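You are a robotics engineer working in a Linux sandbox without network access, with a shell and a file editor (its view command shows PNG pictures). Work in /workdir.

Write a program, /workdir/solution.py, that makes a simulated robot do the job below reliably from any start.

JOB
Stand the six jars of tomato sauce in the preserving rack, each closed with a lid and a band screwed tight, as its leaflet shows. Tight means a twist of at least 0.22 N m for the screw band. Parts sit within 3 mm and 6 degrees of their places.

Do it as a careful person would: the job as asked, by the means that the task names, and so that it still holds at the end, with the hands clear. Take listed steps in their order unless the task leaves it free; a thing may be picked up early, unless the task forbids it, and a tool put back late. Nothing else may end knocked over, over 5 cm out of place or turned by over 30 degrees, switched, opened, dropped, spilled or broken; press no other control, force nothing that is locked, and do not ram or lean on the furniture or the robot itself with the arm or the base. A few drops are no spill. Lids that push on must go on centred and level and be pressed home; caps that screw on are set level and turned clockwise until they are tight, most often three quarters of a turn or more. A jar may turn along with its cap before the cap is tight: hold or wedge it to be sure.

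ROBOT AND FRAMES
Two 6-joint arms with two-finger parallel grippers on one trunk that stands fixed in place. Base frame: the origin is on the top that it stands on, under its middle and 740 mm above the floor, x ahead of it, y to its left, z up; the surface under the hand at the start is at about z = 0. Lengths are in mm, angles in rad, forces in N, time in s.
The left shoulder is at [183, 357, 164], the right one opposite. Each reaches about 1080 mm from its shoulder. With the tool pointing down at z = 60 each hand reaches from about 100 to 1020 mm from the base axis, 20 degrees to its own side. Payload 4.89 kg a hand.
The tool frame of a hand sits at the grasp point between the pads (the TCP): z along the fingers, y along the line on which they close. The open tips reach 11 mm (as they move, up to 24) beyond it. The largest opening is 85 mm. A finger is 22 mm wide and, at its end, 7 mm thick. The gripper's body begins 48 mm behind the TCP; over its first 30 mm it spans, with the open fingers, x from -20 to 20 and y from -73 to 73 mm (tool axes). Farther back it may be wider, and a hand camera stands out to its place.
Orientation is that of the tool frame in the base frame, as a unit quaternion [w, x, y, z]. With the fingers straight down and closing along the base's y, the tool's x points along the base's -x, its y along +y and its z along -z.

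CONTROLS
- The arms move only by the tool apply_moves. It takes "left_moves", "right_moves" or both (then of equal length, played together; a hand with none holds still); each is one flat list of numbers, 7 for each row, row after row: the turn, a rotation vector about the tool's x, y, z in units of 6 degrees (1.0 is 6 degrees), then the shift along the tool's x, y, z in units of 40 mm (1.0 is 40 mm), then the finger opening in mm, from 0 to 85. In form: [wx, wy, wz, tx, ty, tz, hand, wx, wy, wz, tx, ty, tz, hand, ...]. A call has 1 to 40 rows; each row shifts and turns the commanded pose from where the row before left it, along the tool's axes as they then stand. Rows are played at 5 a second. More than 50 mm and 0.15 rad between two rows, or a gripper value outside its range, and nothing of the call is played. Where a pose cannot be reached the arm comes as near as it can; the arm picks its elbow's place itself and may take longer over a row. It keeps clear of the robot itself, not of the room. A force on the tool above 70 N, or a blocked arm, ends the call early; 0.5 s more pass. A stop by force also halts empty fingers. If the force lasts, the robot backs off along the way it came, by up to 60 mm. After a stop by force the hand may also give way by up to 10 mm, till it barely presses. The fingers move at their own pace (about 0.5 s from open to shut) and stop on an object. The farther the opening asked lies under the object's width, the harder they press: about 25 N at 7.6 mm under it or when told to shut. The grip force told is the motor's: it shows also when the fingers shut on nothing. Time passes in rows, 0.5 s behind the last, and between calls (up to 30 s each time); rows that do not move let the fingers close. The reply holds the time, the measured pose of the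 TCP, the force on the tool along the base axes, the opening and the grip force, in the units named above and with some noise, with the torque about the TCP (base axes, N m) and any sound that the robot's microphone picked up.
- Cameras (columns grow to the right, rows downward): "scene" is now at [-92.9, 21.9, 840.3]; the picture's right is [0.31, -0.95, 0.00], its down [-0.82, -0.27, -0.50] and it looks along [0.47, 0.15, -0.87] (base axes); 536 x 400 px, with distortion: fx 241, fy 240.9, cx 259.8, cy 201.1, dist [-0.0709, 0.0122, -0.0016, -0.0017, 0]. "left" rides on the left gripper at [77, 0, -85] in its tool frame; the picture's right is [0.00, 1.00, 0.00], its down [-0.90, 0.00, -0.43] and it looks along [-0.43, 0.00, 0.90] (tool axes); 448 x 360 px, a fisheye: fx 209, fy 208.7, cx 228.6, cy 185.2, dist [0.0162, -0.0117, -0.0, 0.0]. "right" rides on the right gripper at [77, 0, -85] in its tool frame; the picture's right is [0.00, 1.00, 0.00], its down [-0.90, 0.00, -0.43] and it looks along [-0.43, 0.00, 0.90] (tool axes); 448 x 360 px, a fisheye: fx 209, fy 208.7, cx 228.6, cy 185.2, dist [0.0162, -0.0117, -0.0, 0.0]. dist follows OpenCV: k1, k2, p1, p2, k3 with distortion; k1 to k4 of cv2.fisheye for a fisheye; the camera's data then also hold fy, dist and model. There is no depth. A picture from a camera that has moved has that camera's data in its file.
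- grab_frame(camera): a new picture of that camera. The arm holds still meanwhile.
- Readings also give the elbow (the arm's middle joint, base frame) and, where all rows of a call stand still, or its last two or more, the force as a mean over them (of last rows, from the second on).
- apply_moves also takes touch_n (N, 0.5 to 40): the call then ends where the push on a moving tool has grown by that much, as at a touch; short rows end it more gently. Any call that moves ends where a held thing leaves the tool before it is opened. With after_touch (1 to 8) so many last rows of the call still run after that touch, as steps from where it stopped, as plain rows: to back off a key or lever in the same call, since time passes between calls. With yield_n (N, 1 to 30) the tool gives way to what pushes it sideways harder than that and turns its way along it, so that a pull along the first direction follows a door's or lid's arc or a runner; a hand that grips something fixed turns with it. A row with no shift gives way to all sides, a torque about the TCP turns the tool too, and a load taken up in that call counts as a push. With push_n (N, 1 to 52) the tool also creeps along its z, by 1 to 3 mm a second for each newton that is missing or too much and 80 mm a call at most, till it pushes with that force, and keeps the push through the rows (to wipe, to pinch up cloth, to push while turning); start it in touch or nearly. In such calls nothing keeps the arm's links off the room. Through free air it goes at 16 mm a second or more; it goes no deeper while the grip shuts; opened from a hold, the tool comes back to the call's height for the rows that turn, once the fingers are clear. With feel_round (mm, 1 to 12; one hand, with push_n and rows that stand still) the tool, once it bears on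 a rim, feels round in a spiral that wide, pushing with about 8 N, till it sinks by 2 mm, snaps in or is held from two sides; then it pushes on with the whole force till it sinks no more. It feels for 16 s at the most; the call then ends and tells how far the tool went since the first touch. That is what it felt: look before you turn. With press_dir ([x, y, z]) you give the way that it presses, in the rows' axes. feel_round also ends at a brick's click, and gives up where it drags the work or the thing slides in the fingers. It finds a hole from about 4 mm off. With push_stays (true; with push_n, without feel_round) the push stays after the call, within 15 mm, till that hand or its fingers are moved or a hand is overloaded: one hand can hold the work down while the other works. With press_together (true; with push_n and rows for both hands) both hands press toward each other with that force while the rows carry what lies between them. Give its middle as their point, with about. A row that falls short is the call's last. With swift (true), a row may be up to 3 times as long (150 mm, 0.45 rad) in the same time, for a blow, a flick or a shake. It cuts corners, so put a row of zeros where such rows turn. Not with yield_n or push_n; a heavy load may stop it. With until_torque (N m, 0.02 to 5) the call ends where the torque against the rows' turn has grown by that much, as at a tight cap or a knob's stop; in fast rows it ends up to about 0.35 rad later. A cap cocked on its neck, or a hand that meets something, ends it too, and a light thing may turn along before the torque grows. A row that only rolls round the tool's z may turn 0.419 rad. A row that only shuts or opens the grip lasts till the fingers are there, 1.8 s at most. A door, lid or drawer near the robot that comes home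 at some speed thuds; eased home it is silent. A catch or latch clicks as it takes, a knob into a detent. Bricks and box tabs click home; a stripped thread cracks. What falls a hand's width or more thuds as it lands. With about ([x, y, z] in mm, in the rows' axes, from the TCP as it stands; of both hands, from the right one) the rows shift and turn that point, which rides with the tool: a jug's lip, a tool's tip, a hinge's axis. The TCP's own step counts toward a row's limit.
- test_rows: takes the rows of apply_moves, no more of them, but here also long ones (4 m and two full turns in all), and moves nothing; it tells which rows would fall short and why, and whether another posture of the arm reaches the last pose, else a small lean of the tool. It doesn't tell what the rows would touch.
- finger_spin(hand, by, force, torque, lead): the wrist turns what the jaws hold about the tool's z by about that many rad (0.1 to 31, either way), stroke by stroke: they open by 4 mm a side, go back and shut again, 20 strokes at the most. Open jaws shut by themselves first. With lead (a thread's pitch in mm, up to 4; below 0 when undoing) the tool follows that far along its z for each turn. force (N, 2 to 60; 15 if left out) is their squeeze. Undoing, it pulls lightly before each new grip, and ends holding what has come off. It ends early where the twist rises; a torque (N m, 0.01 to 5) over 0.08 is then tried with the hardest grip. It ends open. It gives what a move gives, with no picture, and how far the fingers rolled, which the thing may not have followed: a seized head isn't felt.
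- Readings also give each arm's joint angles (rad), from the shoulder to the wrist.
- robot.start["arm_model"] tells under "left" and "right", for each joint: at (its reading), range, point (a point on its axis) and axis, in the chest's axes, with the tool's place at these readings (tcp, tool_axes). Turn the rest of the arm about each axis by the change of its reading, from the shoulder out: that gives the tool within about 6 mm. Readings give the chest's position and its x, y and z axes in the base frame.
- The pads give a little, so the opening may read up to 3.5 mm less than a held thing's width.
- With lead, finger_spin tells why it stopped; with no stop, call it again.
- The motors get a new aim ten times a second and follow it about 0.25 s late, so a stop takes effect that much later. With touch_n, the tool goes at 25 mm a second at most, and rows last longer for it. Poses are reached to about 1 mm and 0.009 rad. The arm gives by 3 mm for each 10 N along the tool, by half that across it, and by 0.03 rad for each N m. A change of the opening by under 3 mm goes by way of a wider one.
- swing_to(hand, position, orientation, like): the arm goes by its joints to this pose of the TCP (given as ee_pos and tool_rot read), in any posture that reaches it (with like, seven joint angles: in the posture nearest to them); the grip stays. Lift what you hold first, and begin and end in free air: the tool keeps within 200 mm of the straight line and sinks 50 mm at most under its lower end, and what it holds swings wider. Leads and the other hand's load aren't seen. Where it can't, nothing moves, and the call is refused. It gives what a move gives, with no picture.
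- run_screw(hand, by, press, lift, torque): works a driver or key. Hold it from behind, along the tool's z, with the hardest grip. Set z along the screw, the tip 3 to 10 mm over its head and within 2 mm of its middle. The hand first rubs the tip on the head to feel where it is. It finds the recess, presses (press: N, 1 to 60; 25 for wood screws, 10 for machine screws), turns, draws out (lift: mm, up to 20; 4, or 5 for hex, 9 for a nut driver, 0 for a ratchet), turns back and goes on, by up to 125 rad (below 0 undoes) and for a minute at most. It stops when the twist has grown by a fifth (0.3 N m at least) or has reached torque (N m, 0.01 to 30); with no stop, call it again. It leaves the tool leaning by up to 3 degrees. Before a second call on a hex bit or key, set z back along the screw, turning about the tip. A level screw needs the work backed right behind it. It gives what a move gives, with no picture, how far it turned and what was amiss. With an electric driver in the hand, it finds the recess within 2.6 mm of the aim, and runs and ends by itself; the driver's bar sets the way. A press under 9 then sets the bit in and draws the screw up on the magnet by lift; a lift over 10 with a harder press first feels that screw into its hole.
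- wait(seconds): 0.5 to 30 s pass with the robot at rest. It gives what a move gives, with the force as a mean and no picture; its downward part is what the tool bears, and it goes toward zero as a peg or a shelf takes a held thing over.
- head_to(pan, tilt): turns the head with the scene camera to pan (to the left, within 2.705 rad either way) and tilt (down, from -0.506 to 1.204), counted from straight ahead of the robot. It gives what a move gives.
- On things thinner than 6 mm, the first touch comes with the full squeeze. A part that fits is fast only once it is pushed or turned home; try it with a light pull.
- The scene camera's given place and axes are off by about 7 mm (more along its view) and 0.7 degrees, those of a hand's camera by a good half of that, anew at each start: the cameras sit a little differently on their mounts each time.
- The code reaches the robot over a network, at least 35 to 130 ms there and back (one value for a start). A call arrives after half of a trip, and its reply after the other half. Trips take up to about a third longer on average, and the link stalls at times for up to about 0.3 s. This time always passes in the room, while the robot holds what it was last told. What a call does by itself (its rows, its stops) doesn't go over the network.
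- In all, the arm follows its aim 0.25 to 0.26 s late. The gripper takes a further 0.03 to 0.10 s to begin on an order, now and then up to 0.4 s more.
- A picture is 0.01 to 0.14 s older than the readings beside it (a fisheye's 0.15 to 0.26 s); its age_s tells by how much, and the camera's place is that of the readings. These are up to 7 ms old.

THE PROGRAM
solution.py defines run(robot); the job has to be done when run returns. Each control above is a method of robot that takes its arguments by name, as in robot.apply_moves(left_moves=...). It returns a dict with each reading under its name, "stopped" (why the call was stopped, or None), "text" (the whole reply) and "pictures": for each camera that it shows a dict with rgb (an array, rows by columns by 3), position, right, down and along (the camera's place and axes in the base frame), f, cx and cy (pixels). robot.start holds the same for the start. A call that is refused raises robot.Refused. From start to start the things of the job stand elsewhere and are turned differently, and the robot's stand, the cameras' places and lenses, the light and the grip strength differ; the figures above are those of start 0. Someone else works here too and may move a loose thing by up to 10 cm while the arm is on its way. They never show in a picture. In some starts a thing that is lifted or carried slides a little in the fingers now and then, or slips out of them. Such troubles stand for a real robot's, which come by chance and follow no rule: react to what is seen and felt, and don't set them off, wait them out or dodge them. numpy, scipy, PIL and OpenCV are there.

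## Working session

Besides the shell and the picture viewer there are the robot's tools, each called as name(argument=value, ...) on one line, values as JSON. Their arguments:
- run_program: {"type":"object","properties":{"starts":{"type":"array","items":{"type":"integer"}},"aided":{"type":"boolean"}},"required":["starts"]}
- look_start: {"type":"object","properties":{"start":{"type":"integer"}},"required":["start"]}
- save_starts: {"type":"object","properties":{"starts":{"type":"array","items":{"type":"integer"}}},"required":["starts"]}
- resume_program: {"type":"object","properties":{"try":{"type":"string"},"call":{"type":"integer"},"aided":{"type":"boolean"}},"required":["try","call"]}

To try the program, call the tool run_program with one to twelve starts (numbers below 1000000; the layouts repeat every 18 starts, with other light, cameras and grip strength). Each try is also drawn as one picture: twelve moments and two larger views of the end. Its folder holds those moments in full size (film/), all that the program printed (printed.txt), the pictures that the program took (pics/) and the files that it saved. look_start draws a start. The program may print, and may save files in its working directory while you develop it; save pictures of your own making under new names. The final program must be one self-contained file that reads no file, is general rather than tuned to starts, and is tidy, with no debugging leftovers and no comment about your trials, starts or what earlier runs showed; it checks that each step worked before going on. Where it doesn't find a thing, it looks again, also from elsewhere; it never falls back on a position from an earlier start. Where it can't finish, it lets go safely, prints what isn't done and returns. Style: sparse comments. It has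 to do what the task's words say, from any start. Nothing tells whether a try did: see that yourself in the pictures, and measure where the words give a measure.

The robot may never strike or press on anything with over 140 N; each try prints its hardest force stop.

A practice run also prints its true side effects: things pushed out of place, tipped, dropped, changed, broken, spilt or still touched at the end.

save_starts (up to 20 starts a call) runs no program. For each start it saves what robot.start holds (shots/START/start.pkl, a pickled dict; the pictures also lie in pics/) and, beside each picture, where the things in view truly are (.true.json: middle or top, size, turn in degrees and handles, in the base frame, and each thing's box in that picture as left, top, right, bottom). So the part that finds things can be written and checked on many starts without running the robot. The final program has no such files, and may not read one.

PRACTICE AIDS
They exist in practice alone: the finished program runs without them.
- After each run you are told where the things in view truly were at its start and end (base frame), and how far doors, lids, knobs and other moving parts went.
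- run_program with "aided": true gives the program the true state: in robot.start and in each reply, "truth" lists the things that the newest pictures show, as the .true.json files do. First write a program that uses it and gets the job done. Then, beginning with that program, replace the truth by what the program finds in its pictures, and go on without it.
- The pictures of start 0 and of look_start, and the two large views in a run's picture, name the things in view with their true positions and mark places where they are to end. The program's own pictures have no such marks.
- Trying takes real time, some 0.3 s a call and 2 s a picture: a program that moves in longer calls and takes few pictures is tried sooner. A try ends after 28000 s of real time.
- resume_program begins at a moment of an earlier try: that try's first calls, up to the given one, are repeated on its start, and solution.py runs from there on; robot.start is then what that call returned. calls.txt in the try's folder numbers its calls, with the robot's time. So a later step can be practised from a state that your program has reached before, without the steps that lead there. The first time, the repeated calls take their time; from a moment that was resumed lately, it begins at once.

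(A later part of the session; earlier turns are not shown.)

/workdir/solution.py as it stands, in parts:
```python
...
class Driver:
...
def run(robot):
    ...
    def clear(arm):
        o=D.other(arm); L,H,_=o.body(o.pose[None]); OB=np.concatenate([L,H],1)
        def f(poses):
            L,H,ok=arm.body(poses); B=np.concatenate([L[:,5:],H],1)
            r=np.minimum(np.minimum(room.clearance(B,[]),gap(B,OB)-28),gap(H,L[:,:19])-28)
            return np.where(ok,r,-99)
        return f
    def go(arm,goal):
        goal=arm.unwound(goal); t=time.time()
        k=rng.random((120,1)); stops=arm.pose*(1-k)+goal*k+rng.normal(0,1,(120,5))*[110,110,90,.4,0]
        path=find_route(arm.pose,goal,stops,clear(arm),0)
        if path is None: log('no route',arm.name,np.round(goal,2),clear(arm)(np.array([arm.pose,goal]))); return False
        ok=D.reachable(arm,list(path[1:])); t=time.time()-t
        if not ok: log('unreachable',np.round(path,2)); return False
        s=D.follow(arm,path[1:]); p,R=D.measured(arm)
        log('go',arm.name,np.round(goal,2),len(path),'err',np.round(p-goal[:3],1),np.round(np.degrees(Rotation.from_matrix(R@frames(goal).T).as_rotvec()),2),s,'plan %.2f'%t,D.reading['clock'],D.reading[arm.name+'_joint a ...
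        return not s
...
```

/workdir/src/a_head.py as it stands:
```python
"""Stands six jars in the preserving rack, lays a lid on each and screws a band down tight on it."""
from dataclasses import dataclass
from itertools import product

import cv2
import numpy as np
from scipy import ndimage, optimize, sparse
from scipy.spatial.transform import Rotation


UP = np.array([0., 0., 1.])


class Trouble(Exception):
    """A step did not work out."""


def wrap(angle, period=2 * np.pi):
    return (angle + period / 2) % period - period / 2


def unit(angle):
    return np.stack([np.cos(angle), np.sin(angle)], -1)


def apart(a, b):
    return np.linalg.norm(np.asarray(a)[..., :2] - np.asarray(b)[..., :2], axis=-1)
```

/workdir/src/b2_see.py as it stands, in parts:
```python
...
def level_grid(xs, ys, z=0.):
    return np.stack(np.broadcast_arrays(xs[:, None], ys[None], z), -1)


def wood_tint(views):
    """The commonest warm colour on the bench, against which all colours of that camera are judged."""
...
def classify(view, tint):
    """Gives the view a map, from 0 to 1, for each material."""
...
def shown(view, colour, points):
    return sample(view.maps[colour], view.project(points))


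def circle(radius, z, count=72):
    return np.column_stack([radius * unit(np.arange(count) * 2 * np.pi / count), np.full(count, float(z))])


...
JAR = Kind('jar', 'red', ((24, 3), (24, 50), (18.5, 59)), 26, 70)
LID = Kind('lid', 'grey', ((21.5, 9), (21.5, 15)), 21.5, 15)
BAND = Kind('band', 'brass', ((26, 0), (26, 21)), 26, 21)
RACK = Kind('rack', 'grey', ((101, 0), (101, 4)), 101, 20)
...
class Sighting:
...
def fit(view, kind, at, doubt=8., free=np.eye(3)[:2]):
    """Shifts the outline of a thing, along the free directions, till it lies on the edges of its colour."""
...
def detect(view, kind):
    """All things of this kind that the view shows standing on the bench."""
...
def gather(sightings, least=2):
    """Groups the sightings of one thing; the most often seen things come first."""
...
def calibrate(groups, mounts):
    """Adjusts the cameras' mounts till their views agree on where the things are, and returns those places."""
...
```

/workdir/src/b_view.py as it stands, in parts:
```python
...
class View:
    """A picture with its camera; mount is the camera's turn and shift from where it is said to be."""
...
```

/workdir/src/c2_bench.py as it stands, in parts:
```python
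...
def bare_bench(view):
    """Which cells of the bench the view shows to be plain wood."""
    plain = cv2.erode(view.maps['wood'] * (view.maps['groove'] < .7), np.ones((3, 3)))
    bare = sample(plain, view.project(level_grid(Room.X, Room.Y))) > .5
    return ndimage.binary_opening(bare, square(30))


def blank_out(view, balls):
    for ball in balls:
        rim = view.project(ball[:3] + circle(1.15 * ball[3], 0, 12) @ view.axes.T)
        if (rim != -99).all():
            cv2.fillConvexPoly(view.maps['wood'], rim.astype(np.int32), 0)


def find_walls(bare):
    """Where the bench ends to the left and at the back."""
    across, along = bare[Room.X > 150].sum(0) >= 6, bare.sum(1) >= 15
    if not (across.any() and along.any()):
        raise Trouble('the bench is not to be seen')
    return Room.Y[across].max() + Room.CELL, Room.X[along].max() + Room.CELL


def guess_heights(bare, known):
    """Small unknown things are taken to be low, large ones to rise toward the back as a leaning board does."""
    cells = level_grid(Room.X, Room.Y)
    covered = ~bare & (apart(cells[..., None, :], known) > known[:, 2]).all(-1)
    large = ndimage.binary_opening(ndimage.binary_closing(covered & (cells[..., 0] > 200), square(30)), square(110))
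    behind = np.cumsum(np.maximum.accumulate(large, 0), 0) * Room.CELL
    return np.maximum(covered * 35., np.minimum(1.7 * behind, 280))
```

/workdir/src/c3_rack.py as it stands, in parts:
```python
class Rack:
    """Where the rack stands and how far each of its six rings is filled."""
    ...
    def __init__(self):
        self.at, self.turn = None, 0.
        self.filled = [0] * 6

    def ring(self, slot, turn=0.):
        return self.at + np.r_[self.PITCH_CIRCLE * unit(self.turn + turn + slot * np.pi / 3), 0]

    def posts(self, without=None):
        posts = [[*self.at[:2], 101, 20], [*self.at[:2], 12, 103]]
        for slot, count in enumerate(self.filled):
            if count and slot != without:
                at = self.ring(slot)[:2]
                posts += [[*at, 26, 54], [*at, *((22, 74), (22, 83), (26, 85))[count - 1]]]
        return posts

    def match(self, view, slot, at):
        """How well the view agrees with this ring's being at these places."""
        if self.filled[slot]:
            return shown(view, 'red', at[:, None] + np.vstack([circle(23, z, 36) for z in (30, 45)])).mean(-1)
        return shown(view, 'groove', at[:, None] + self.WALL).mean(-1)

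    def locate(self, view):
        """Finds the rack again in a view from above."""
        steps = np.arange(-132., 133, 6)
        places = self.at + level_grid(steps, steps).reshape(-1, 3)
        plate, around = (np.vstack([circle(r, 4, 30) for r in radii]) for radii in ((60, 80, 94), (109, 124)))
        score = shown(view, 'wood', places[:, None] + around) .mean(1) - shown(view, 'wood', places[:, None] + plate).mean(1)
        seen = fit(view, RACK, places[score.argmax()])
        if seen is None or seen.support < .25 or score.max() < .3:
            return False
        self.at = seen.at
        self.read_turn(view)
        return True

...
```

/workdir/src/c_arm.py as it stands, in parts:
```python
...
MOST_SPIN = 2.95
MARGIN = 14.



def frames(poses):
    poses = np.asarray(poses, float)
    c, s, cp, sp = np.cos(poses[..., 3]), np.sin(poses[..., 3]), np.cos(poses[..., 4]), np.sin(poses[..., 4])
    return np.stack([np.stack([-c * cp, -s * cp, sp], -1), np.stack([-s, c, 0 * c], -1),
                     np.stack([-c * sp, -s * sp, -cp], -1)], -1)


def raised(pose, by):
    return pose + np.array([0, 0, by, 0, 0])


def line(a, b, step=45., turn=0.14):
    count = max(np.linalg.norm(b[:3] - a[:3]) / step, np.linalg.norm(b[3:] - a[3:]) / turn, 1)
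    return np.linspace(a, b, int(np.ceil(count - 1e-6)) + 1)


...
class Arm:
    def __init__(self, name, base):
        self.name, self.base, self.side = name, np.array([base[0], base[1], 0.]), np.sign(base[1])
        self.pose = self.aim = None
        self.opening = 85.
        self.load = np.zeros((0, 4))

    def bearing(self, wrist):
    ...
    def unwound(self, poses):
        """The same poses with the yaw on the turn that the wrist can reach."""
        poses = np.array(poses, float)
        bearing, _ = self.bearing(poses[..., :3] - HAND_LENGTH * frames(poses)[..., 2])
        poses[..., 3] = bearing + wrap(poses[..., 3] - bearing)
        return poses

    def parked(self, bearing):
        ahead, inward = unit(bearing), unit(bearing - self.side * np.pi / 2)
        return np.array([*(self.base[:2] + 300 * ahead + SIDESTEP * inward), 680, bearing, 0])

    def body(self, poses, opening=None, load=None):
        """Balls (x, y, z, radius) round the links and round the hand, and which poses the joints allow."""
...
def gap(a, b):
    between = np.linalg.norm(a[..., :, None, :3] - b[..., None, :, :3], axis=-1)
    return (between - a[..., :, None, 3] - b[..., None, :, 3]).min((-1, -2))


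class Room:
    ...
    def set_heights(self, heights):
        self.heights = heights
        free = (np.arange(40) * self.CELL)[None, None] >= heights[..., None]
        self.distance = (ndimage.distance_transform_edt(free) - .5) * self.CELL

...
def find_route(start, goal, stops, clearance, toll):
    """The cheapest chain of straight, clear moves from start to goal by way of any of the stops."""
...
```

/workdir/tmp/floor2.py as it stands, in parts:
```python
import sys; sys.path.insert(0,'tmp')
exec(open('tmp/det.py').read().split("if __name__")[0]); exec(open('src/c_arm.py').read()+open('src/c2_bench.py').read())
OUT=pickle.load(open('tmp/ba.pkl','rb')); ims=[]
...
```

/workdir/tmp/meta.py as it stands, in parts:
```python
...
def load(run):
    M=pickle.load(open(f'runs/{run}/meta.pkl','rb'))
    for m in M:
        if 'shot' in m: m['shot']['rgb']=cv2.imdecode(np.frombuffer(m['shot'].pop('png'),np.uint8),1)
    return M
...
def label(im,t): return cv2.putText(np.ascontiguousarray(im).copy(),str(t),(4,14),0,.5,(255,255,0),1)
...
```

```bash
cd /workdir; cat > src/d_drive.py <<'E'


class Driver:
    """Moves the arms and keeps track of what they were told and where they are."""

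    def __init__(self, robot):
        self.robot, self.reading = robot, dict(robot.start)
        self.arms = [Arm(name, robot.start['arm_model'][name]['point'][0]) for name in ('left', 'right')]
        for arm in self.arms:
            self.catch_up(arm)

    def other(self, arm):
        return self.arms[arm is self.arms[0]]

    def read(self, arm, what):
        return np.array(self.reading[f'{arm.name}_{what}'], float)

    def measured(self, arm):
        return self.read(arm, 'ee_pos'), Rotation.from_quat(np.roll(self.read(arm, 'tool_rot'), -1)).as_matrix()

    def catch_up(self, arm):
        arm.aim = position, axes = self.measured(arm)
        yaw, pitch = np.arctan2(-axes[0, 1], axes[1, 1]), np.arctan2(axes[2, 0], -axes[2, 2])
        arm.pose = arm.unwound([*position, yaw, pitch])

    def rows(self, arm, poses):
        (position, axes), rows = arm.aim, []
        for pose, turned in zip(poses, frames(poses)):
            turn = Rotation.from_matrix(axes.T @ turned).as_rotvec() / np.radians(6)
            rows += [*turn, *(axes.T @ (pose[:3] - position) / 40), arm.opening]
            position, axes = pose[:3], turned
        return [round(float(value), 5) for value in rows]

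    def play(self, arm, poses, **options):
        """Runs through the poses, one a row; returns why it stopped early, if it did."""
        for first in range(0, len(poses), 40):
            part = np.array(poses[first:first + 40])
            reply = self.robot.apply_moves(**{f'{arm.name}_moves': self.rows(arm, part)}, **options)
            self.reading.update(reply)
            arm.pose, arm.aim = part[-1], (part[-1, :3], frames(part[-1]))
            stopped = reply['stopped'] or next((key for key in reply if 'out of reach' in key), None)
            if stopped:
                self.catch_up(arm)
                return stopped
        return None

    def move(self, arm, poses, **options):
        stopped = self.play(arm, poses, **options)
        if stopped:
            raise Trouble(f'the {arm.name} arm was stopped: {stopped}')

    def follow(self, arm, corners, step=45.):
        """Goes in straight lines from corner to corner and comes to rest."""
        poses = [arm.pose]
        for corner in corners:
            poses += list(line(poses[-1], corner, step)[1:])
        self.move(arm, [(poses[0] + poses[1]) / 2, *poses[1:-1], (poses[-2] + 2 * poses[-1]) / 3, poses[-1]])

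    def rise(self, arm, z, step=25.):
        if z > arm.pose[2]:
            self.follow(arm, [raised(arm.pose, z - arm.pose[2])], step)

    def roll(self, arm, by, rate=.4, **options):
        turns = np.linspace(0, by, int(abs(by) / rate) + 2)
        self.move(arm, arm.pose + turns[:, None] * [0, 0, 0, 1, 0], **options)

    def grip(self, arm, opening):
        if opening != arm.opening:
            arm.opening = opening
            self.move(arm, [arm.pose])

    def settle(self, arm, pose):
        """Takes out what is left between the pose asked for and the one measured."""
        for _ in range(4):
            position, axes = self.measured(arm)
            if np.linalg.norm(position - pose[:3]) < .45 and np.abs(axes - frames(pose)).max() < .007:
                break
            self.catch_up(arm)
            self.move(arm, [pose, pose])
        note('settle', _, self.measured(arm)[0] - pose[:3], np.abs(self.measured(arm)[1] - frames(pose)).max())  #dev

    def touch(self, arm, z, force=4.):
        """Goes down, to z at the lowest, till it meets something; returns the height reached."""
        self.play(arm, line(arm.pose, raised(arm.pose, z - arm.pose[2]), 3)[1:], touch_n=force)
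        note('touch', self.reading['stopped'], self.read(arm, 'ee_pos'), self.read(arm, 'ft_force'))  #dev
        return self.read(arm, 'ee_pos')[2]

    def reachable(self, arm, corners):
        poses = np.vstack([line(a, b, 150, 1.)[1:] for a, b in zip([arm.pose, *corners], corners)])
        reply = self.robot.test_rows(**{f'{arm.name}_moves': self.rows(arm, poses[:40])})
        return not any('fall short' in key for key in reply)
E
cat > src/e_plan.py <<'E'


# ---------------------------------------------------------------- planning

@dataclass(frozen=True)
class Grip:
    """How a kind of part is held; heights are those of its foot, except z, which is counted from there."""
    depth: float
    z: float
    wide: float
    loose: float
    entry: float
    seat: float


GRIPS = {JAR: Grip(depth=12, z=50, wide=70, loose=59, entry=20, seat=4),
         LID: Grip(depth=19, z=11.5, wide=62, loose=54, entry=74, seat=68),
         BAND: Grip(depth=17, z=17, wide=70, loose=59, entry=83, seat=69)}
STEPS = (JAR, LID, BAND)
PITCHES = (0, .25, .45, .65, -.25, -.45)
PARKS = (0, -.9, .8, 1.5)
TRAVEL_Z, ARM_GAP, LEAST_ROOM, YAW_STEP = 135., 28., 3., np.pi / 12


@dataclass(eq=False)
class Part:
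    kind: Kind
    at: np.ndarray


@dataclass(eq=False)
class Place:
    at: np.ndarray
    slot: int = None


@dataclass(eq=False)
class Transfer:
    cost: float
    arm: Arm
    park: float
    part: Part
    pick: np.ndarray
    place: Place


def holding(kind, foot, yaw, pitch):
    """The pose in which the fingers hold a part whose foot is here."""
    grip = GRIPS[kind]
    return np.r_[foot + grip.z * UP - grip.depth * frames([0, 0, 0, yaw, pitch])[:, 2], yaw, pitch]


class Planner:
    """Knows what stands where and finds grasps and routes that keep clear of it."""

    def __init__(self, driver):
        self.driver, self.room, self.rack, self.parts = driver, Room(), Rack(), []
        self.random = np.random.default_rng(0)

    def posts(self, without=None):
        posts = [[*part.at[:2], part.kind.radius, part.kind.height] for part in self.parts if part is not without]
        return posts + ([] if self.rack.at is None else self.rack.posts(getattr(without, 'slot', None)))

    def clearance(self, arm, idle=None, without=None, **hand):
        """A function that tells how much room the arm has in each of some poses."""
        other, posts = self.driver.other(arm), self.posts(without)
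        others = np.concatenate(other.body((other.pose if idle is None else idle)[None])[:2], 1)

        def room(poses):
            links, balls, allowed = arm.body(poses, **hand)
            links, balls = links[allowed], balls[allowed]
            moving = np.concatenate([links[:, 5:], balls], 1)
            result = np.full(len(poses), -99.)
            result[allowed] = np.min([self.room.clearance(moving, posts), gap(balls, links[:, :19]) - ARM_GAP,
                                      gap(np.concatenate([links, balls], 1), others) - ARM_GAP], 0)
            return result
        return room

    def route(self, arm, goal):
        room, start = self.clearance(arm), arm.pose
        toll = 0 if arm.held is None else .012
        lifts = [raised(end, by) for end in (start, goal) for by in (25, 50, 90, 150)]
        for spread in (.7, 1.2, 2):
            share = self.random.random((130, 1))
            stops = start + share * (goal - start) + self.random.normal(0, spread, (130, 5)) * [110, 110, 70, .4, 0]
            stops[:, 2] = np.maximum(stops[:, 2], min(start[2], goal[2]))
            corners = find_route(start, goal, np.vstack([lifts, stops]), room, toll)
            if corners is not None and self.driver.reachable(arm, list(corners[1:])):
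                return corners[1:]
            note('no route', arm.name, start, goal, room(np.array([start, goal])), corners)  #dev
        return None

    def viewpoint(self, arm, hover):
        """A pose a little behind this one, from which the camera looks down past the fingers."""
        poses = [hover + np.r_[back * unit(hover[3] + aside), up, 0, 0]
                 for back, aside in ((60, 0), (60, .8), (60, -.8), (30, 0), (0, 0)) for up in (0, 25, 50, 80, 110)]
        return poses[np.argmax(np.minimum(self.clearance(arm)(np.array(poses)), 10))]

    def holds(self, arm, kind, target, pitches, idle=None):
        """For each pitch, the best pose for holding a part of this kind at the target, and its cost."""
        grip, slot = GRIPS[kind], getattr(target, 'slot', None)
        turns = np.arange(24) * YAW_STEP
        outward = 0 if slot is None else self.rack.turn + slot * np.pi / 3
        foot = target.at if slot is None else target.at + grip.seat * UP
        poses = arm.unwound([holding(kind, foot, outward + turn, pitch) for pitch, turn in product(pitches, turns)])
        room = self.clearance(arm, idle, target, opening=grip.wide if slot is None else grip.loose, load=NO_LOAD)
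        least = room(poses)
        for lift in (20, 55, 105):
            open_ = least > LEAST_ROOM
            least[open_] = np.minimum(least[open_], room(raised(poses[open_], lift)))
        least = least.reshape(len(pitches), -1)
        cost = np.where(least > LEAST_ROOM, 30 / np.clip(least, LEAST_ROOM, 30), np.inf)
        cost += .15 * np.abs(poses[:, 3] - arm.bearing(poses)[0]).reshape(cost.shape) + 2 * np.abs(pitches)[:, None]
        if slot is not None:
            cost += .6 * (1 - np.cos(turns))
        if slot is not None and kind is BAND:
            steps = np.cumprod([np.roll(least, k, 1) > LEAST_ROOM for k in range(1, 9)], 0).sum(0)
            cost = np.where((steps > 2) & (np.array(pitches) == 0)[:, None], cost + .5 * (8 - steps), np.inf)
        return poses.reshape(len(pitches), -1, 5)[np.arange(len(pitches)), cost.argmin(1)], cost.min(1)

    def slots(self, kind):
        return [Place(self.rack.ring(slot), slot) for slot, count in enumerate(self.rack.filled)
                if count == STEPS.index(kind)]

    def spots(self, near):
        """Free places on the bench, the nearest first."""
        cells = level_grid(np.arange(120., 640, 20), np.arange(-500., 800, 20)).reshape(-1, 3)
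        balls = np.column_stack([cells + 10 * UP, 0 * cells[:, 0]])[:, None]
        cells = cells[self.room.clearance(balls, self.posts()) > 62]
        spots = []
        for cell in cells[np.argsort(apart(cells, near))]:
            if all(apart(cell, spot.at) > 55 for spot in spots):
                spots.append(Place(cell))
        return spots[:24]

    def transfer(self, parts, places, pitches, parks):
        """The cheapest way to take one of the parts to one of the places in a single grasp."""
        for park in parks:
            found = []
            for arm in self.driver.arms:
                other = self.driver.other(arm)
                idle = other.parked(park)
                if self.room.clearance(np.concatenate(other.body(idle[None])[:2], 1)[:, 5:], [])[0] < MARGIN:
                    continue
                picks = [(part, *self.holds(arm, part.kind, part, pitches, idle)) for part in parts]
                picks = [pick for pick in picks if np.isfinite(pick[2]).any()]
                puts = [(place, self.holds(arm, parts[0].kind, place, pitches, idle)[1]) for place in places if picks]
                for (part, poses, taking), (place, putting) in product(picks, puts):
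                    cost = taking + putting + apart(part.at, place.at) / 200 + 1.5 * (arm.pose[2] > 500)
                    if np.isfinite(cost.min()):
                        found.append(Transfer(cost.min(), arm, park, part, poses[cost.argmin()], place))
            if found:
                return min(found, key=lambda transfer: transfer.cost)
        return None

    def next_transfer(self, kind):
        """Takes a part straight to the rack where it can, and else to a spot from which it can."""
        parts, slots = [part for part in self.parts if part.kind is kind], self.slots(kind)
        if not parts:
            raise Trouble(f'no loose {kind.name} is to be seen')
        direct = self.transfer(parts, slots, (0,), PARKS[:1]) or self.transfer(parts, slots, PITCHES, PARKS)
        if direct:
            return direct
        spots = self.spots((parts[0].at + self.rack.at) / 2)
        for pitches, parks in (((0,), PARKS[:1]), (PITCHES, PARKS)):
            for spot in spots:
                if self.transfer([Part(kind, spot.at)], slots, pitches, parks):
                    relay = self.transfer(parts, [spot], PITCHES, PARKS)
                    if relay:
                        return relay
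        raise Trouble(f'no {kind.name} can be brought to the rack')

    def sweep(self, arm, pose):
        """The widest range of yaws, highest first, through which the upright hand can turn at this place."""
        poses = np.tile(pose, (60, 1))
        poses[:, 3] = arm.bearing(pose)[0] + np.linspace(2.9, -2.9, 60)
        runs, count = ndimage.label(self.clearance(arm, without=Place(pose, self.rack.nearest(pose)))(poses) > 1)
        if not count:
            raise Trouble('there is no room to turn the band')
        yaws = poses[runs == np.bincount(runs)[1:].argmax() + 1, 3]
        return yaws[0], yaws[-1]
E
cat > src/f_job.py <<'E'


# ---------------------------------------------------------------- the job

RUN_DOWN, TIGHT, HARD_PRESS = np.radians(530), .265, 58.
TIP_OPENING, TIP_LENGTH, BAND_TOP = 28., 23.5, 85.


class Job:
    def __init__(self, robot):
        self.robot, self.driver = robot, Driver(robot)
        self.planner = Planner(self.driver)
        self.room, self.rack = self.planner.room, self.planner.rack
        self.mounts = {arm.name: np.zeros(6) for arm in self.driver.arms}
        self.tints, self.to_turn, self.tight = {}, {}, set()

    def picture(self, arm):
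        self.driver.move(arm, [arm.pose] * 2)
        return View(self.robot.grab_frame(camera=arm.name)['pictures'][arm.name], self.mounts[arm.name])

    def look(self, arm):
        view = self.picture(arm)
        classify(view, self.tints[arm.name])
        return view

    def reach(self, arm, goal):
        """Goes to the goal if there is a way."""
        self.driver.catch_up(arm)
        corners = self.planner.route(arm, arm.unwound(goal))
        if corners is not None:
            self.driver.follow(arm, corners, 45 if arm.held is None else 30)
        return corners is not None

    def go(self, arm, goal):
        if not self.reach(arm, goal):
            raise Trouble(f'the {arm.name} hand finds no way')

    def park(self, arm, bearing=0.):
        goal = arm.parked(bearing)
        if np.linalg.norm(arm.pose[:3] - goal[:3]) > 10 and not self.reach(arm, goal):
            other = self.driver.other(arm)
            self.go(other, other.parked(0))
            self.go(arm, goal)

    def first_glance(self):
        view = View(self.robot.start['pictures']['scene'], np.zeros(6))
        classify(view, wood_tint([view]))
        for arm in self.driver.arms:
            blank_out(view, np.concatenate(arm.body(arm.pose[None])[:2], 1)[0])
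        self.room.left_wall, self.room.back_wall = find_walls(bare_bench(view))

    def tour(self, shift):
        """Pictures of the whole bench from both hands."""
        self.room.set_heights(np.where(level_grid(Room.X, Room.Y)[..., 0] > 420, 240., 110.))
        stations = {'left': ((540, 230, -1.), (330, 240, 1.2), (520, 560, 1.3), (290, 520, -1.4)),
                    'right': ((540, 800, 1.), (300, 700, -.9), (330, 1000, 1.3))}
        views = []
        for arm in self.driver.arms:
            self.park(self.driver.other(arm))
            self.driver.grip(arm, 85.)
            own = [self.picture(arm)] if arm.pose[2] > 500 else []
            for x, from_wall, yaw in stations[arm.name]:
                y = np.clip(self.room.left_wall - from_wall, -400, arm.base[1] + 560)
                if self.reach(arm, np.r_[np.array([x, y]) + self.planner.random.normal(0, shift, 2), 340, yaw, .3]):
                    own.append(self.picture(arm))
                    classify(own[-1], wood_tint(own))
                    self.room.left_wall = max(self.room.left_wall, find_walls(bare_bench(own[-1]))[0])
            if not own:
                raise Trouble(f'the {arm.name} hand gets no view of the bench')
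            self.tints[arm.name] = wood_tint(own)
            for view in own:
                classify(view, self.tints[arm.name])
            views += own
        return views

    def survey(self, shift=0.):
        """Finds the rack, the loose parts and whatever else is in the way."""
        views, rack = self.tour(shift), self.rack
        kinds = STEPS if any(rack.filled) else (*STEPS, RACK)
        for _ in range(1 if any(rack.filled) else 2):
            groups = gather([seen for view in views for kind in kinds for seen in detect(view, kind)])
            if not any(rack.filled) and len(groups) > 5:
                calibrate(groups, list(self.mounts.values()))
        found = [Part(group[0].kind, np.median([seen.at for seen in group], 0)) for group in groups]
        rack.at = next((part.at for part in found if part.kind is RACK), rack.at)
        if rack.at is None or not any(rack.locate(view)
                                      for view in sorted(views, key=lambda view: apart(view.position, rack.at))):
            raise Trouble('the rack is not to be seen')
        loose = [[part for part in found if part.kind is kind and apart(part.at, rack.at) > 110] for kind in STEPS]
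        self.planner.parts = [part for step, parts in enumerate(loose)
                              for part in parts[:sum(count <= step for count in rack.filled)]]
        bare = np.any([bare_bench(view) for view in views], 0)
        known = [post[:3] for post in self.planner.posts()] + [[*arm.base[:2], 100] for arm in self.driver.arms]
        self.room.left_wall, self.room.back_wall = find_walls(bare)
        self.room.set_heights(guess_heights(bare, np.array(known + [[0, 0, 66]]) + [0, 0, 24]))
        note('survey', len(views), self.room.left_wall, self.room.back_wall, rack.at, np.degrees(rack.turn), [sum(p.kind is k for p in self.planner.parts) for k in STEPS], *self.mounts.values())  #dev

    def find_rack(self, arm):
        self.driver.rise(arm, 200)
        for aside in (0, 1, -1, 2, -2):
            yaw = arm.bearing(self.rack.at)[0] + aside
            if self.reach(arm, np.r_[self.rack.at[:2] + 77 * unit(yaw), 270, yaw, arm.pose[4]]):
                if self.rack.locate(self.look(arm)):
                    note('rack found', self.rack.at, np.degrees(self.rack.turn))  #dev
                    return
        raise Trouble('the rack is not to be seen')

    def check_grip(self, arm):
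        kind = arm.held.kind
        if abs(self.driver.read(arm, 'opening') - 2 * kind.radius + .6) > 2.8:
            raise Trouble(f'the {kind.name} is not held as it should be')

    def pick(self, arm, part, pose):
        driver, kind, grip = self.driver, part.kind, GRIPS[part.kind]
        arm.opening = grip.wide
        self.go(arm, self.planner.viewpoint(arm, raised(pose, TRAVEL_Z - pose[2])))
        seen = fit(self.look(arm), kind, part.at, 7)
        note('pick', kind.name, part.at, seen and (seen.at - part.at, seen.support, truth_error(kind, seen.at)))  #dev
        if seen is None or seen.support < .4 or apart(seen.at, part.at) > 7:
            raise Trouble(f'a {kind.name} is no longer where it was')
        part.at = seen.at
        pose = holding(kind, part.at, *pose[3:])
        self.go(arm, raised(pose, TRAVEL_Z - pose[2]))
        driver.follow(arm, [pose], 25)
        driver.settle(arm, pose)
        driver.grip(arm, 2 * kind.radius - 14)
        driver.move(arm, [pose] * 2)
        self.planner.parts.remove(part)
        arm.take(part, *driver.measured(arm))
        note('took', driver.read(arm, 'opening'), driver.read(arm, 'finger_force'), driver.read(arm, 'ft_force'), arm.foot)  #dev
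        self.check_grip(arm)
        note_held(self, arm)  #dev
        driver.rise(arm, pose[2] + (32 if kind is JAR else 48), 16)
        self.check_grip(arm)

    def over(self, arm, foot, pose):
        """The pose, turned like this one, that brings the held part's foot to this place."""
        return np.r_[foot - frames(pose) @ arm.foot, pose[3:]]

    def lower(self, arm, pose, entry):
        """Lowers the held part till it stands; pose is where that should be, entry how far above it may catch."""
        driver = self.driver
        self.go(arm, raised(pose, entry + 14))
        driver.follow(arm, [raised(pose, entry + 4)])
        driver.settle(arm, raised(pose, entry + 4))
        high = driver.touch(arm, pose[2] - 4) - pose[2]
        if entry and high > entry / 2:
            driver.play(arm, [arm.pose] * 3, push_n=8, feel_round=5)
            note('felt', driver.reading['text'])  #dev
            driver.catch_up(arm)
            high = driver.touch(arm, pose[2] - 4) - pose[2]
        note('lowered', high, driver.read(arm, 'ee_pos') - pose[:3])  #dev
        self.check_grip(arm)
        if entry and high > entry / 2:
            raise Trouble(f'the {arm.held.kind.name} does not go in')

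    def let_go(self, arm):
        """Opens the hand, rises clear and returns where the part's foot was left."""
        position, axes = self.driver.measured(arm)
        foot = position + axes @ arm.foot
        self.driver.grip(arm, GRIPS[arm.held.kind].loose)
        arm.drop()
        self.driver.rise(arm, TRAVEL_Z + 10, 20)
        return foot * [1, 1, 0]

    def set_down(self, arm, spots):
        part, pitch = arm.held, arm.held_pitch
        for spot in spots:
            poses, cost = self.planner.holds(arm, part.kind, spot, (pitch,))
            if np.isfinite(cost[0]):
                self.lower(arm, self.over(arm, spot.at, poses[0]), 0)
                part.at = self.let_go(arm)
                self.planner.parts.append(part)
                return
        raise Trouble(f'there is no room to set the {part.kind.name} down')

    def aim_at_slot(self, arm):
        """Brings the held part up to the rack and measures the place where it is to go."""
        kind, grip = arm.held.kind, GRIPS[arm.held.kind]
        for _ in range(3):
            options = [(place, *self.planner.holds(arm, kind, place, (arm.held_pitch,)))
                       for place in self.planner.slots(kind)]
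            place, poses, cost = min(options, key=lambda option: option[2][0] + apart(option[0].at, arm.pose) / 200)
            if not np.isfinite(cost[0]):
                break
            self.go(arm, self.planner.viewpoint(arm, raised(poses[0], grip.entry - grip.seat + 14)))
            view = self.look(arm)
            self.check_grip(arm)
            note_held(self, arm, view)  #dev
            at = self.rack.measure(view, place.slot)
            note('seat', place.slot, poses[0], arm.pose, at is not None and (at - place.at, truth_error(kind, at, True)))  #dev
            if at is not None:
                return place.slot, self.over(arm, at + grip.seat * UP, poses[0])
            self.find_rack(arm)
        raise Trouble(f'no place in the rack is found for the {kind.name}')

    def fit_part(self, arm):
        kind, grip = arm.held.kind, GRIPS[arm.held.kind]
        slot, pose = self.aim_at_slot(arm)
        self.lower(arm, pose, grip.entry - grip.seat)
        if kind is BAND:
            self.to_turn[slot] = RUN_DOWN - self.start_thread(arm, slot)
        self.rack.fill(slot, self.let_go(arm))
        if kind is LID:
            self.press_lid(arm, slot)
        note_after(self, arm, slot, kind)  #dev

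    def press_lid(self, arm, slot):
        driver = self.driver
        pitch = arm.pose[4]
        pose = np.r_[self.rack.jar(slot) + (GRIPS[LID].seat + LID.height + 11 * abs(np.sin(pitch))) * UP
                     - TIP_LENGTH * frames(arm.pose)[:, 2], arm.pose[3:]]
        pose[:2] += 11 * np.sign(pitch) * (abs(pitch) > .1) * frames(pose)[:2, 0]
        arm.opening = 16.
        driver.follow(arm, [raised(pose, 11)])
        high = driver.touch(arm, pose[2] - 6, 12) - pose[2]
        note('lid pressed', high)  #dev
        driver.rise(arm, TRAVEL_Z)
        if high > 3:
            raise Trouble('a lid does not sit home')

    def start_thread(self, arm, slot):
        """Turns the held band onto the thread as far as there is room, and returns by how much."""
        poses = arm.pose - np.arange(1, 25)[:, None] * [0, 0, 0, .1, 0]
        room = self.planner.clearance(arm, without=Place(arm.pose, slot), opening=GRIPS[BAND].loose, load=NO_LOAD)
        turn = .1 * np.cumprod(room(poses) > 1).sum()
        self.driver.roll(arm, -turn, .2, push_n=6)
        self.driver.catch_up(arm)
        note('started', turn, arm.pose, self.driver.read(arm, 'ft_force'), self.driver.read(arm, 'ft_torque'))  #dev
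        return turn

    def twist_hard(self, arm, room):
        """Presses the jar onto the rack through its band, turns, and returns the twist that the band has taken."""
        driver = self.driver
        for _ in range(5):
            missing = HARD_PRESS - driver.read(arm, 'ft_force')[2]
            if missing < 2.5:
                break
            driver.move(arm, [*line(arm.pose, raised(arm.pose, -min(.24 * missing, 9)), 2)[1:]])
        twists = [0.]
        for _ in range(int(min(room, 1.8) / .25)):
            driver.roll(arm, -.25, .06)
            twists.append(float(driver.read(arm, 'ft_torque')[2]))
            note('twist', twists[-1], driver.read(arm, 'ft_force'), driver.read(arm, 'ee_pos'))  #dev
            if len(twists) > 2 and np.mean(twists[-2:]) > TIGHT:
                break
        return np.mean(twists[-2:])

    def screw_down(self, arm, slot):
        """Turns the band by its top with the fingertips, first lightly till it is down, then hard."""
        driver = self.driver
        above = np.r_[self.rack.jar(slot) + (BAND_TOP + TIP_LENGTH + 13) * UP, 0, 0]
        arm.opening = TIP_OPENING
        first, last = self.planner.sweep(arm, raised(above, -16))
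        above[3] = first
        if apart(arm.pose, above) < 5 and last - .1 < arm.pose[3] < first + .1 and abs(arm.pose[4]) < .05:
            driver.follow(arm, [np.r_[above[:3], arm.pose[3], 0]])
        else:
            self.go(arm, above)
        for _ in range(14):
            driver.roll(arm, first - arm.pose[3])
            driver.settle(arm, above)
            top = driver.touch(arm, above[2] - 19) - TIP_LENGTH
            note('band top', top, self.to_turn[slot], first - last)  #dev
            if not BAND_TOP - 3 < top < BAND_TOP + 8:
                raise Trouble('a band is not on its thread')
            if self.to_turn[slot] > 0:
                turn = min(self.to_turn[slot], first - last)
                driver.roll(arm, -turn, .3, push_n=8)
                self.to_turn[slot] -= turn
                driver.catch_up(arm)
                note('ran', turn, arm.pose, driver.read(arm, 'ft_force'), driver.read(arm, 'ft_torque'))  #dev
            elif top > BAND_TOP + 1.8:
                self.to_turn[slot] = np.pi
            elif self.twist_hard(arm, first - last) > TIGHT:
                self.tight.add(slot)
                driver.rise(arm, TRAVEL_Z, 12)
                return
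            driver.follow(arm, [np.r_[above[:3], arm.pose[3], 0]], 12)
        raise Trouble('a band does not get tight')

    def next_step(self):
        """Does the next thing that the leaflet asks for."""
        untight = [slot for slot in self.to_turn if slot not in self.tight]
        if untight:
            arm = self.planner.turner(untight[0])
            self.park(self.driver.other(arm[0]), arm[1])
            self.screw_down(arm[0], untight[0])
            return
        transfer = self.planner.next_transfer(STEPS[min(self.rack.filled)])
        arm = transfer.arm
        note('transfer', arm.name, transfer.park, transfer.cost, transfer.pick, transfer.place)  #dev
        self.park(self.driver.other(arm), transfer.park)
        self.pick(arm, transfer.part, transfer.pick)
        if transfer.place.slot is None:
            self.set_down(arm, [transfer.place])
        else:
            self.fit_part(arm)

    def free_hands(self):
        """Sets down what is held and lifts the hands off the work."""
        for arm in self.driver.arms:
            self.driver.catch_up(arm)
            if arm.held and self.driver.read(arm, 'opening') > 2 * arm.held.kind.radius - 10:
                self.driver.rise(arm, arm.pose[2] + 25)
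                self.set_down(arm, self.planner.spots(arm.pose))
            elif arm.held:
                arm.drop()
            self.driver.rise(arm, TRAVEL_Z + 20)

    def work(self):
        self.first_glance()
        troubles, sure = 0, False
        while len(self.tight) < 6:
            try:
                if not sure:
                    self.free_hands()
                    self.survey(25. * bool(troubles))
                sure = True
                self.next_step()
            except (Trouble, self.robot.Refused) as trouble:
                print(f'{trouble}; looking again')
                note('TROUBLE', trouble)  #dev
                troubles, sure = troubles + 1, False
                if troubles > MOST_TROUBLES:
                    raise

    def finish(self):
        self.free_hands()
        for arm in sorted(self.driver.arms, key=lambda arm: arm.pose[2]):
            self.park(arm)


MOST_TROUBLES = 14


def run(robot):
    job = Job(robot)
    for stage in (job.work, job.finish):
        try:
            stage()
        except (Trouble, robot.Refused) as trouble:
            print(f'Giving up: {trouble}')
    missing = [f'{sum(count <= step for count in job.rack.filled)} {kind.name}s not fitted'
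               for step, kind in enumerate(STEPS) if min(job.rack.filled) <= step]
    if len(job.tight) < 6:
        print('Not done:', ', '.join([*missing, f'{6 - len(job.tight)} bands not tight']))
    else:
        print('All six jars stand in the rack, closed and tight.')
E
python3 - <<'E'
s=open('src/c_arm.py').read()
s=s.replace("MARGIN = 14.\n\n","MARGIN = 14.\nNO_LOAD = np.zeros((0, 4))\n")
s=s.replace("""        self.load = np.zeros((0, 4))
""","""        self.drop()

    def take(self, part, position, axes):
        \"\"\"Notes where in the hand the part is; the fingers have centred it between them.\"\"\"
        kind = part.kind
        self.held, self.held_pitch = part, self.pose[4]
        self.foot = (part.at - position) @ axes * [1, 0, 1]
        shell = np.vstack([circle(kind.radius - 8, z, 8) for z in np.arange(8, kind.height, 27)])
        self.load = np.column_stack([self.foot + shell @ axes, np.full(len(shell), 9)])

    def drop(self):
        self.held, self.held_pitch, self.foot, self.load = None, 0., None, NO_LOAD
""")
s=s.replace("""    def parked(self, bearing):
""","""    def parked(self, outward):
        bearing = self.side * outward
""")
open('src/c_arm.py','w').write(s)

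s=open('src/e_plan.py').read()
s=s.replace("""    def sweep(""","""    def turner(self, slot):
        \"\"\"The arm that can best turn the band in this ring, and where the other one is to wait.\"\"\"
        for park, arm in product(PARKS, sorted(self.driver.arms, key=lambda arm: arm.pose[2])):
            idle = self.idle(arm, park)
            if idle is not None and np.isfinite(self.holds(arm, BAND, Place(self.rack.ring(slot), slot), (0,), idle)[1]):
                return arm, park
        raise Trouble('there is no room to turn a band')

    def sweep(""")
s=s.replace("""                other = self.driver.other(arm)
                idle = other.parked(park)
                if self.room.clearance(np.concatenate(other.body(idle[None])[:2], 1)[:, 5:], [])[0] < MARGIN:
                    continue
""","""                idle = self.idle(arm, park)
                if idle is None:
                    continue
""")
s=s.replace("""    def transfer(self, parts""","""    def idle(self, arm, park):
        \"\"\"The other arm's pose when it is parked like this, if there is room for that.\"\"\"
        other = self.driver.other(arm)
        pose = other.parked(park)
        balls = np.concatenate(other.body(pose[None])[:2], 1)[:, 5:]
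        return pose if self.room.clearance(balls, [])[0] > MARGIN else None

    def transfer(self, parts""")
s=s.replace("def sweep(self, arm, pose):","def sweep(self, arm, slot, pose):").replace("Place(pose, self.rack.nearest(pose))","Place(pose, slot)")
open('src/e_plan.py','w').write(s)
s=open('src/f_job.py').read()
s=s.replace("self.planner.sweep(arm, raised(above, -16))","self.planner.sweep(arm, slot, raised(above, -16))")
s=s.replace("""            arm = self.planner.turner(untight[0])
            self.park(self.driver.other(arm[0]), arm[1])
            self.screw_down(arm[0], untight[0])
""","""            arm, park = self.planner.turner(untight[0])
            self.park(self.driver.other(arm), park)
            self.screw_down(arm, untight[0])
""")
open('src/f_job.py','w').write(s)

s=open('src/c3_rack.py').read()
s=s.replace("""        self.filled = [0] * 6
""","""        self.filled = [0] * 6
        self.play = np.zeros((6, 3))
""")
s=s.replace("""    def posts(self""","""    def jar(self, slot):
        return self.ring(slot) + self.play[slot]

    def fill(self, slot, at):
        self.filled[slot] += 1
        self.play[slot] = at - self.ring(slot)

    def posts(self""")
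s=s.replace(") .mean(1)",").mean(1)")
s+='''
    def measure(self, view, slot):
        """Where exactly the next part is to go in this ring; None if the rack is not where it was."""
        plate = self.at + np.vstack([circle(r, 4) for r in (50, 70, 90)])
        if shown(view, 'wood', plate).mean() > .12:
            return None
        if self.filled[slot] == 0:
            steps = np.arange(-6, 6.1, .25)
            places = self.ring(slot) + level_grid(steps, steps).reshape(-1, 3)
            score = self.match(view, slot, places)
            at, sure = places[score.argmax()], score.max() > .08
            note('ring', score.max(), np.median(score))  #dev
        else:
            kind = STEPS[self.filled[slot] - 1]
            seen = fit(view, kind, self.jar(slot) + GRIPS[kind].seat * UP, 4)
            note('below', seen and (seen.support, seen.spread))  #dev
            at, sure = (seen.at * [1, 1, 0], seen.support > .25) if seen else (self.at, False)
        return at if sure and apart(at, self.ring(slot)) < 5.5 else None
'''
open('src/c3_rack.py','w').write(s)
E
cat > src/x_dev.py <<'E'


# dev harness
import pickle, time, traceback
DEV = dict(meta=[], truth=None, robot=None, clock=0, log=open('log.txt', 'w'), t0=time.time())
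np.set_printoptions(precision=2, suppress=True, linewidth=200)
def fmt(a):
    if isinstance(a, (float, np.floating)): return '%.3g' % a if abs(a) < 100 else '%.1f' % a
    if isinstance(a, (tuple, list)): return '(' + ' '.join(map(fmt, a)) + ')'
    if isinstance(a, np.ndarray) and a.ndim == 0: return fmt(float(a))
    if isinstance(a, np.ndarray) and a.ndim == 1: return '[' + ' '.join('%.2f' % v for v in a) + ']'
    return str(a)
def note(*a):
    print('%.0f c%d p%d' % (DEV['clock'], DEV.get('calls', 0), len(DEV['meta']) - 1), *map(fmt, a), file=DEV['log'], flush=True)
    if DEV['meta']: DEV['meta'][-1].setdefault('notes', []).append(a[0])
def truth_error(kind, at, seat=False):
    T = DEV['truth']
    if not T: return None
    if seat and kind is JAR:
        t = [t for t in T if 'rack' in t['name']]
        if not t: return None
        c = np.array(t[0]['centre'][:2]) + 68.5 * unit(np.radians(t[0]['yaw']) + np.arange(6) * np.pi / 3)
    else:
        name = {JAR: 'sauce', LID: 'lid', BAND: 'band'}[STEPS[STEPS.index(kind) - 1] if seat else kind]
        c = np.array([t['centre'][:2] for t in T if name in t['name']] + [[9999, 9999]], float)
    d = at[:2] - c[apart(c, at).argmin()]
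    return d if np.hypot(*d) < 20 else None
def note_held(job, arm, view=None):
    view = view or job.look(arm)
    p, R = job.driver.measured(arm); foot = p + R @ arm.foot
    ways = np.array([[*-unit(arm.pose[3]), 0], R[:, 1]])
    s = fit(view, arm.held.kind, foot, 4, ways)
    DEV['meta'][-1].update(held=(arm.held.kind.name, foot, arm.foot))
    note('held', s and (ways @ (s.at - foot), s.support))
def note_after(job, arm, slot, kind):
    view = job.look(arm); at = job.rack.jar(slot)
    s = fit(view, kind, at + GRIPS[kind].seat * UP, 4)
    DEV['meta'][-1].update(after=(kind.name, slot))
    note('after', kind.name, s and (s.at[:2] - at[:2], s.support), truth_error(kind, at))
class Spy:
    def __init__(self, robot): self.robot = robot; self.start = robot.start; self.Refused = robot.Refused
    def __getattr__(self, name):
        def call(**k):
            r = getattr(self.robot, name)(**k)
            DEV['clock'] = r.get('clock', DEV['clock']); DEV['calls'] = DEV.get('calls', 0) + 1
            if name == 'apply_moves' and r['stopped'] and 'touch_n' not in k: note('STOPPED', r['stopped'])
            if name == 'apply_moves' and any('sound' in key or 'hear' in key for key in r): note('SOUND', *[v for key, v in r.items() if 'sound' in key or 'hear' in key])
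            if name == 'grab_frame':
                c = k['camera']; p = dict(r['pictures'][c]); p['png'] = cv2.imencode('.png', p.pop('rgb'))[1].tobytes()
                DEV['truth'] = r.get('truth'); job = DEV['job']; rack = job.rack
                DEV['meta'].append(dict(tag='', cam=c, shot=p, truth=r.get('truth'), mount=job.mounts[c].copy(), tint=job.tints.get(c), clock=DEV['clock'],
                    rack=(None if rack.at is None else rack.at.copy(), rack.turn, list(rack.filled), rack.play.copy()),
                    parts=[(q.kind.name, q.at.copy()) for q in job.planner.parts],
                    reading={k: v for k, v in job.driver.reading.items() if k not in ('pictures', 'truth', 'text', 'arm_model')}))
            return r
        return call
_init, _run = Job.__init__, run
def init(self, robot):
    _init(self, robot); DEV['job'] = self
Job.__init__ = init
MOST_TROUBLES = 4
def run(robot):
    try: _run(Spy(robot))
    except Exception: print(traceback.format_exc()[-900:])
    finally:
        note('end', 'real', time.time() - DEV['t0'], 'cpu', time.process_time()); pickle.dump(DEV['meta'], open('meta.pkl', 'wb'))
E
cat > build.sh <<'E'
#!/bin/bash
cd /workdir/src
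F="a_head.py b_view.py b2_see.py c_arm.py c2_bench.py c3_rack.py d_drive.py e_plan.py f_job.py"
if [ "$1" = final ]; then cat $F | grep -v '#dev$' > ../solution.py; else cat $F x_dev.py $@ > ../solution.py; fi
python3 -m py_compile ../solution.py
E
chmod +x build.sh; ./build.sh; grep -i -m3 "sound\|heard\|click" -r runs/00*/printed.txt runs/00*/calls.txt | head; head -5 runs/004_start4/calls.txt
```

```text
1 2.0 s apply_moves
2 3.1 s apply_moves
3 4.1 s apply_moves
4 5.2 s apply_moves
5 7.1 s apply_moves
```

```bash
cd /workdir; cat > tmp/mock.py <<'E'
import sys,glob,pickle,os,time; sys.path.insert(0,'tmp'); from meta import load
src=open('solution.py').read(); os.chdir('tmp'); exec(src); os.chdir('..')
OUT=pickle.load(open('tmp/ba.pkl','rb'))
class Mock:
    class Refused(Exception): pass
    def __init__(s,start):
        s.start=start; s.t=0; s.st={h:[np.array(start[h+'_ee_pos']),Rotation.from_quat(np.roll(start[h+'_tool_rot'],-1)).as_matrix()] for h in('left','right')}
    def test_rows(s,**k): return {}
    def apply_moves(s,**k):
        h='left' if 'left_moves' in k else 'right'; p,R=s.st[h]; rows=np.reshape(k[h+'_moves'],(-1,7)); assert 1<=len(rows)<=40
        for r in rows:
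            a=np.linalg.norm(r[:3])*np.radians(6); pure=np.abs(r[[0,1,3,4,5]]).max()<1e-4
            assert np.linalg.norm(r[3:6])*40<=50 and a<=(.419 if pure else .15),r
            p=p+R@r[3:6]*40; R=R@Rotation.from_rotvec(r[:3]*np.radians(6)).as_matrix()
        s.st[h]=[p,R]; s.t+=.2*len(rows)+.6
        return {'stopped':None,'clock':s.t,h+'_ee_pos':p,h+'_tool_rot':np.roll(Rotation.from_matrix(R).as_quat(),1)}
def world(run):
    f='tmp/world_%s.pkl'%run
    if not os.path.exists(f):
        M=[m for m in load(run) if m['tag'] in('survey','park') and m['cam']!='scene']; V=[]
        for c in('left','right'):
            own=[View(m['shot'],OUT[run][0][c]) for m in M if m['cam']==c]; t=wood_tint(own)
            for v in own: classify(v,t)
            V+=own
        pickle.dump((np.any([bare_bench(v) for v in V],0),[t['yaw'] for m in M for t in m['truth'] if 'rack' in t['name']][0]),open(f,'wb'))
    return pickle.load(open(f,'rb'))
def survey(self,shift):
    bare,yaw=world(RUN); K={k.name:k for k in STEPS}
    if self.rack.at is None:
        self.rack.at=np.r_[[p for k,p in OUT[RUN][1] if k=='rack'][0],0]; self.rack.turn=np.radians(yaw)
        self.planner.parts=[Part(K[k],np.r_[p,0]) for k,p in OUT[RUN][1] if k!='rack']
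        known=[post[:3] for post in self.planner.posts()]+[[*arm.base[:2],100] for arm in self.driver.arms]
        self.room.left_wall,self.room.back_wall=find_walls(bare); self.room.set_heights(guess_heights(bare,np.array(known+[[0,0,66]])+[0,0,24]))
Job.survey=survey; Job.look=lambda s,a:None; Job.check_grip=lambda s,a:None; Job.twist_hard=lambda s,a,r:.3
fit=lambda v,k,at,*a:Sighting(k,None,at,1,0,0,0,0); note_held=note_after=lambda *a:None; Rack.measure=lambda s,v,slot:s.ring(slot)
def touch(s,arm,z,force=4): s.move(arm,line(arm.pose,raised(arm.pose,z+(6 if arm.opening<=28 else 4)-arm.pose[2]),3)[1:]); return arm.pose[2]
Driver.touch=touch; EV=[]
def note(*a):
    if a[0]=='transfer': EV.append('%s%s%s%s'%(a[1][0].upper(),'' if not a[2] else '(%.1f)'%a[2],'' if not a[4][4] else '%+.2f'%a[4][4],'*' if a[5].slot is None else ''))
    elif a[0]=='started': EV[-1]+='/%.1f'%a[1]
    elif a[0]=='no route': EV.append('NR')
    if V: print(*map(fmt,a))
V=len(sys.argv)>2
for RUN in sorted(OUT):
    n=RUN.split('start')[1]
    if len(sys.argv)>1 and n not in sys.argv[1].split(','): continue
    r=Mock(pickle.load(open('shots/%s/start.pkl'%n,'rb'))); EV.clear(); t=time.time(); _run(r); print(n,'%.0fs cpu %.0f'%(r.t,time.time()-t),*EV,flush=True)
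E
export OMP_NUM_THREADS=1; (timeout 560 python3 tmp/mock.py 0,2,5,1,10,11,13 > tmp/o1.txt 2>&1 &  timeout 560 python3 tmp/mock.py 14,16,17,3,6,7,8,9 > tmp/o2.txt 2>&1; wait); cat tmp/o1.txt tmp/o2.txt | grep -v "^All six"
```

```text
0 598s cpu 22 L L L L L+0.65 L+0.65 L L L L L L+0.25 L/2.4 L/2.4 L/2.4 L/2.4 L/2.4 L/2.4
2 626s cpu 14 R R R R R R-0.45 R R R R R R+0.25 R/2.4 R/2.4 R/2.4 R/2.4 R-0.25* R/2.4 R+0.65* R/2.4
5 637s cpu 27 L L L L L NR L+0.45 L L L L L L+0.45 L/2.4 L/2.2 L/2.4 L/2.4 L+0.25* L/2.4 L+0.65* L/2.4
1 665s cpu 31 L L L NR L L-0.25 L+0.25 L L L L L-0.25 L+0.25 L/2.4 L/2.1 L/2.4 L/2.4 L* R(-0.9)/2.4 L* R(-0.9)/2.4
10 605s cpu 13 R R R R L+0.25 L+0.45 L L L L L R+0.65 R/2.4 R/2.4 R/2.4 L/2.4 L/2.4 L/2.4
11 618s cpu 17 R R L L L L+0.65 L L L L L L+0.45 L/2.4 L/2.3 L/2.4 L/2.4 L/2.4 L-0.45* L/2.4
no jar can be brought to the rack; looking again
no jar can be brought to the rack; looking again
no jar can be brought to the rack; looking again
no jar can be brought to the rack; looking again
no jar can be brought to the rack; looking again
Giving up: no jar can be brought to the rack
Not done: 1 jars not fitted, 6 lids not fitted, 6 bands not fitted, 6 bands not tight
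13 114s cpu 63 L L L NR L L+0.65
14 634s cpu 16 R R L L+0.25 L+0.45 L+0.45 L L L L L R R/2.4 R/2.4 L/2.4 L/2.4 L-0.45* L/2.2 L+0.25* L/2.4
16 639s cpu 15 R R R R R L L L L L R R+0.65 R/2.4 R/2.4 R/2.4 R(-0.9)/2.4 R-0.25* R/2.4 R+0.45* R/2.4
17 647s cpu 17 R R R L L+0.25 L+0.25 L L L L L R R/2.4 L/2.4 L/2.4 L(-0.9)/2.4 L-0.25* L/2.4 L+0.25* L/2.4
no jar can be brought to the rack; looking again
no jar can be brought to the rack; looking again
no jar can be brought to the rack; looking again
no jar can be brought to the rack; looking again
no jar can be brought to the rack; looking again
Giving up: no jar can be brought to the rack
Not done: 1 jars not fitted, 6 lids not fitted, 6 bands not fitted, 6 bands not tight
3 119s cpu 74 R R L L+0.45 L+0.65 NR
6 631s cpu 22 R R R R R L+0.65 L L L R R R+0.25 R/2.4 R/2.4 L/2.1 L/2.4 L+0.25* L/2.4 L+0.45* L/2.4
7 625s cpu 17 R L L L L L-0.25 L L L L L L-0.25 L/2.1 L/2.4 L/2.4 L/2.4 L/2.4 L+0.65* R/2.4
8 610s cpu 19 R R R L L L+0.45 L L L L L L-0.45 L/2.4 L/2.4 L/2.3 L/2.4 L/2.4 L+0.25* L/2.2
9 632s cpu 19 R R R L L L+0.65 L L L L L L L/2.4 L/2.4 L/2.4 L(-0.9)/2.3 L+0.45* L/2.4 L+0.45* L/2.4
```

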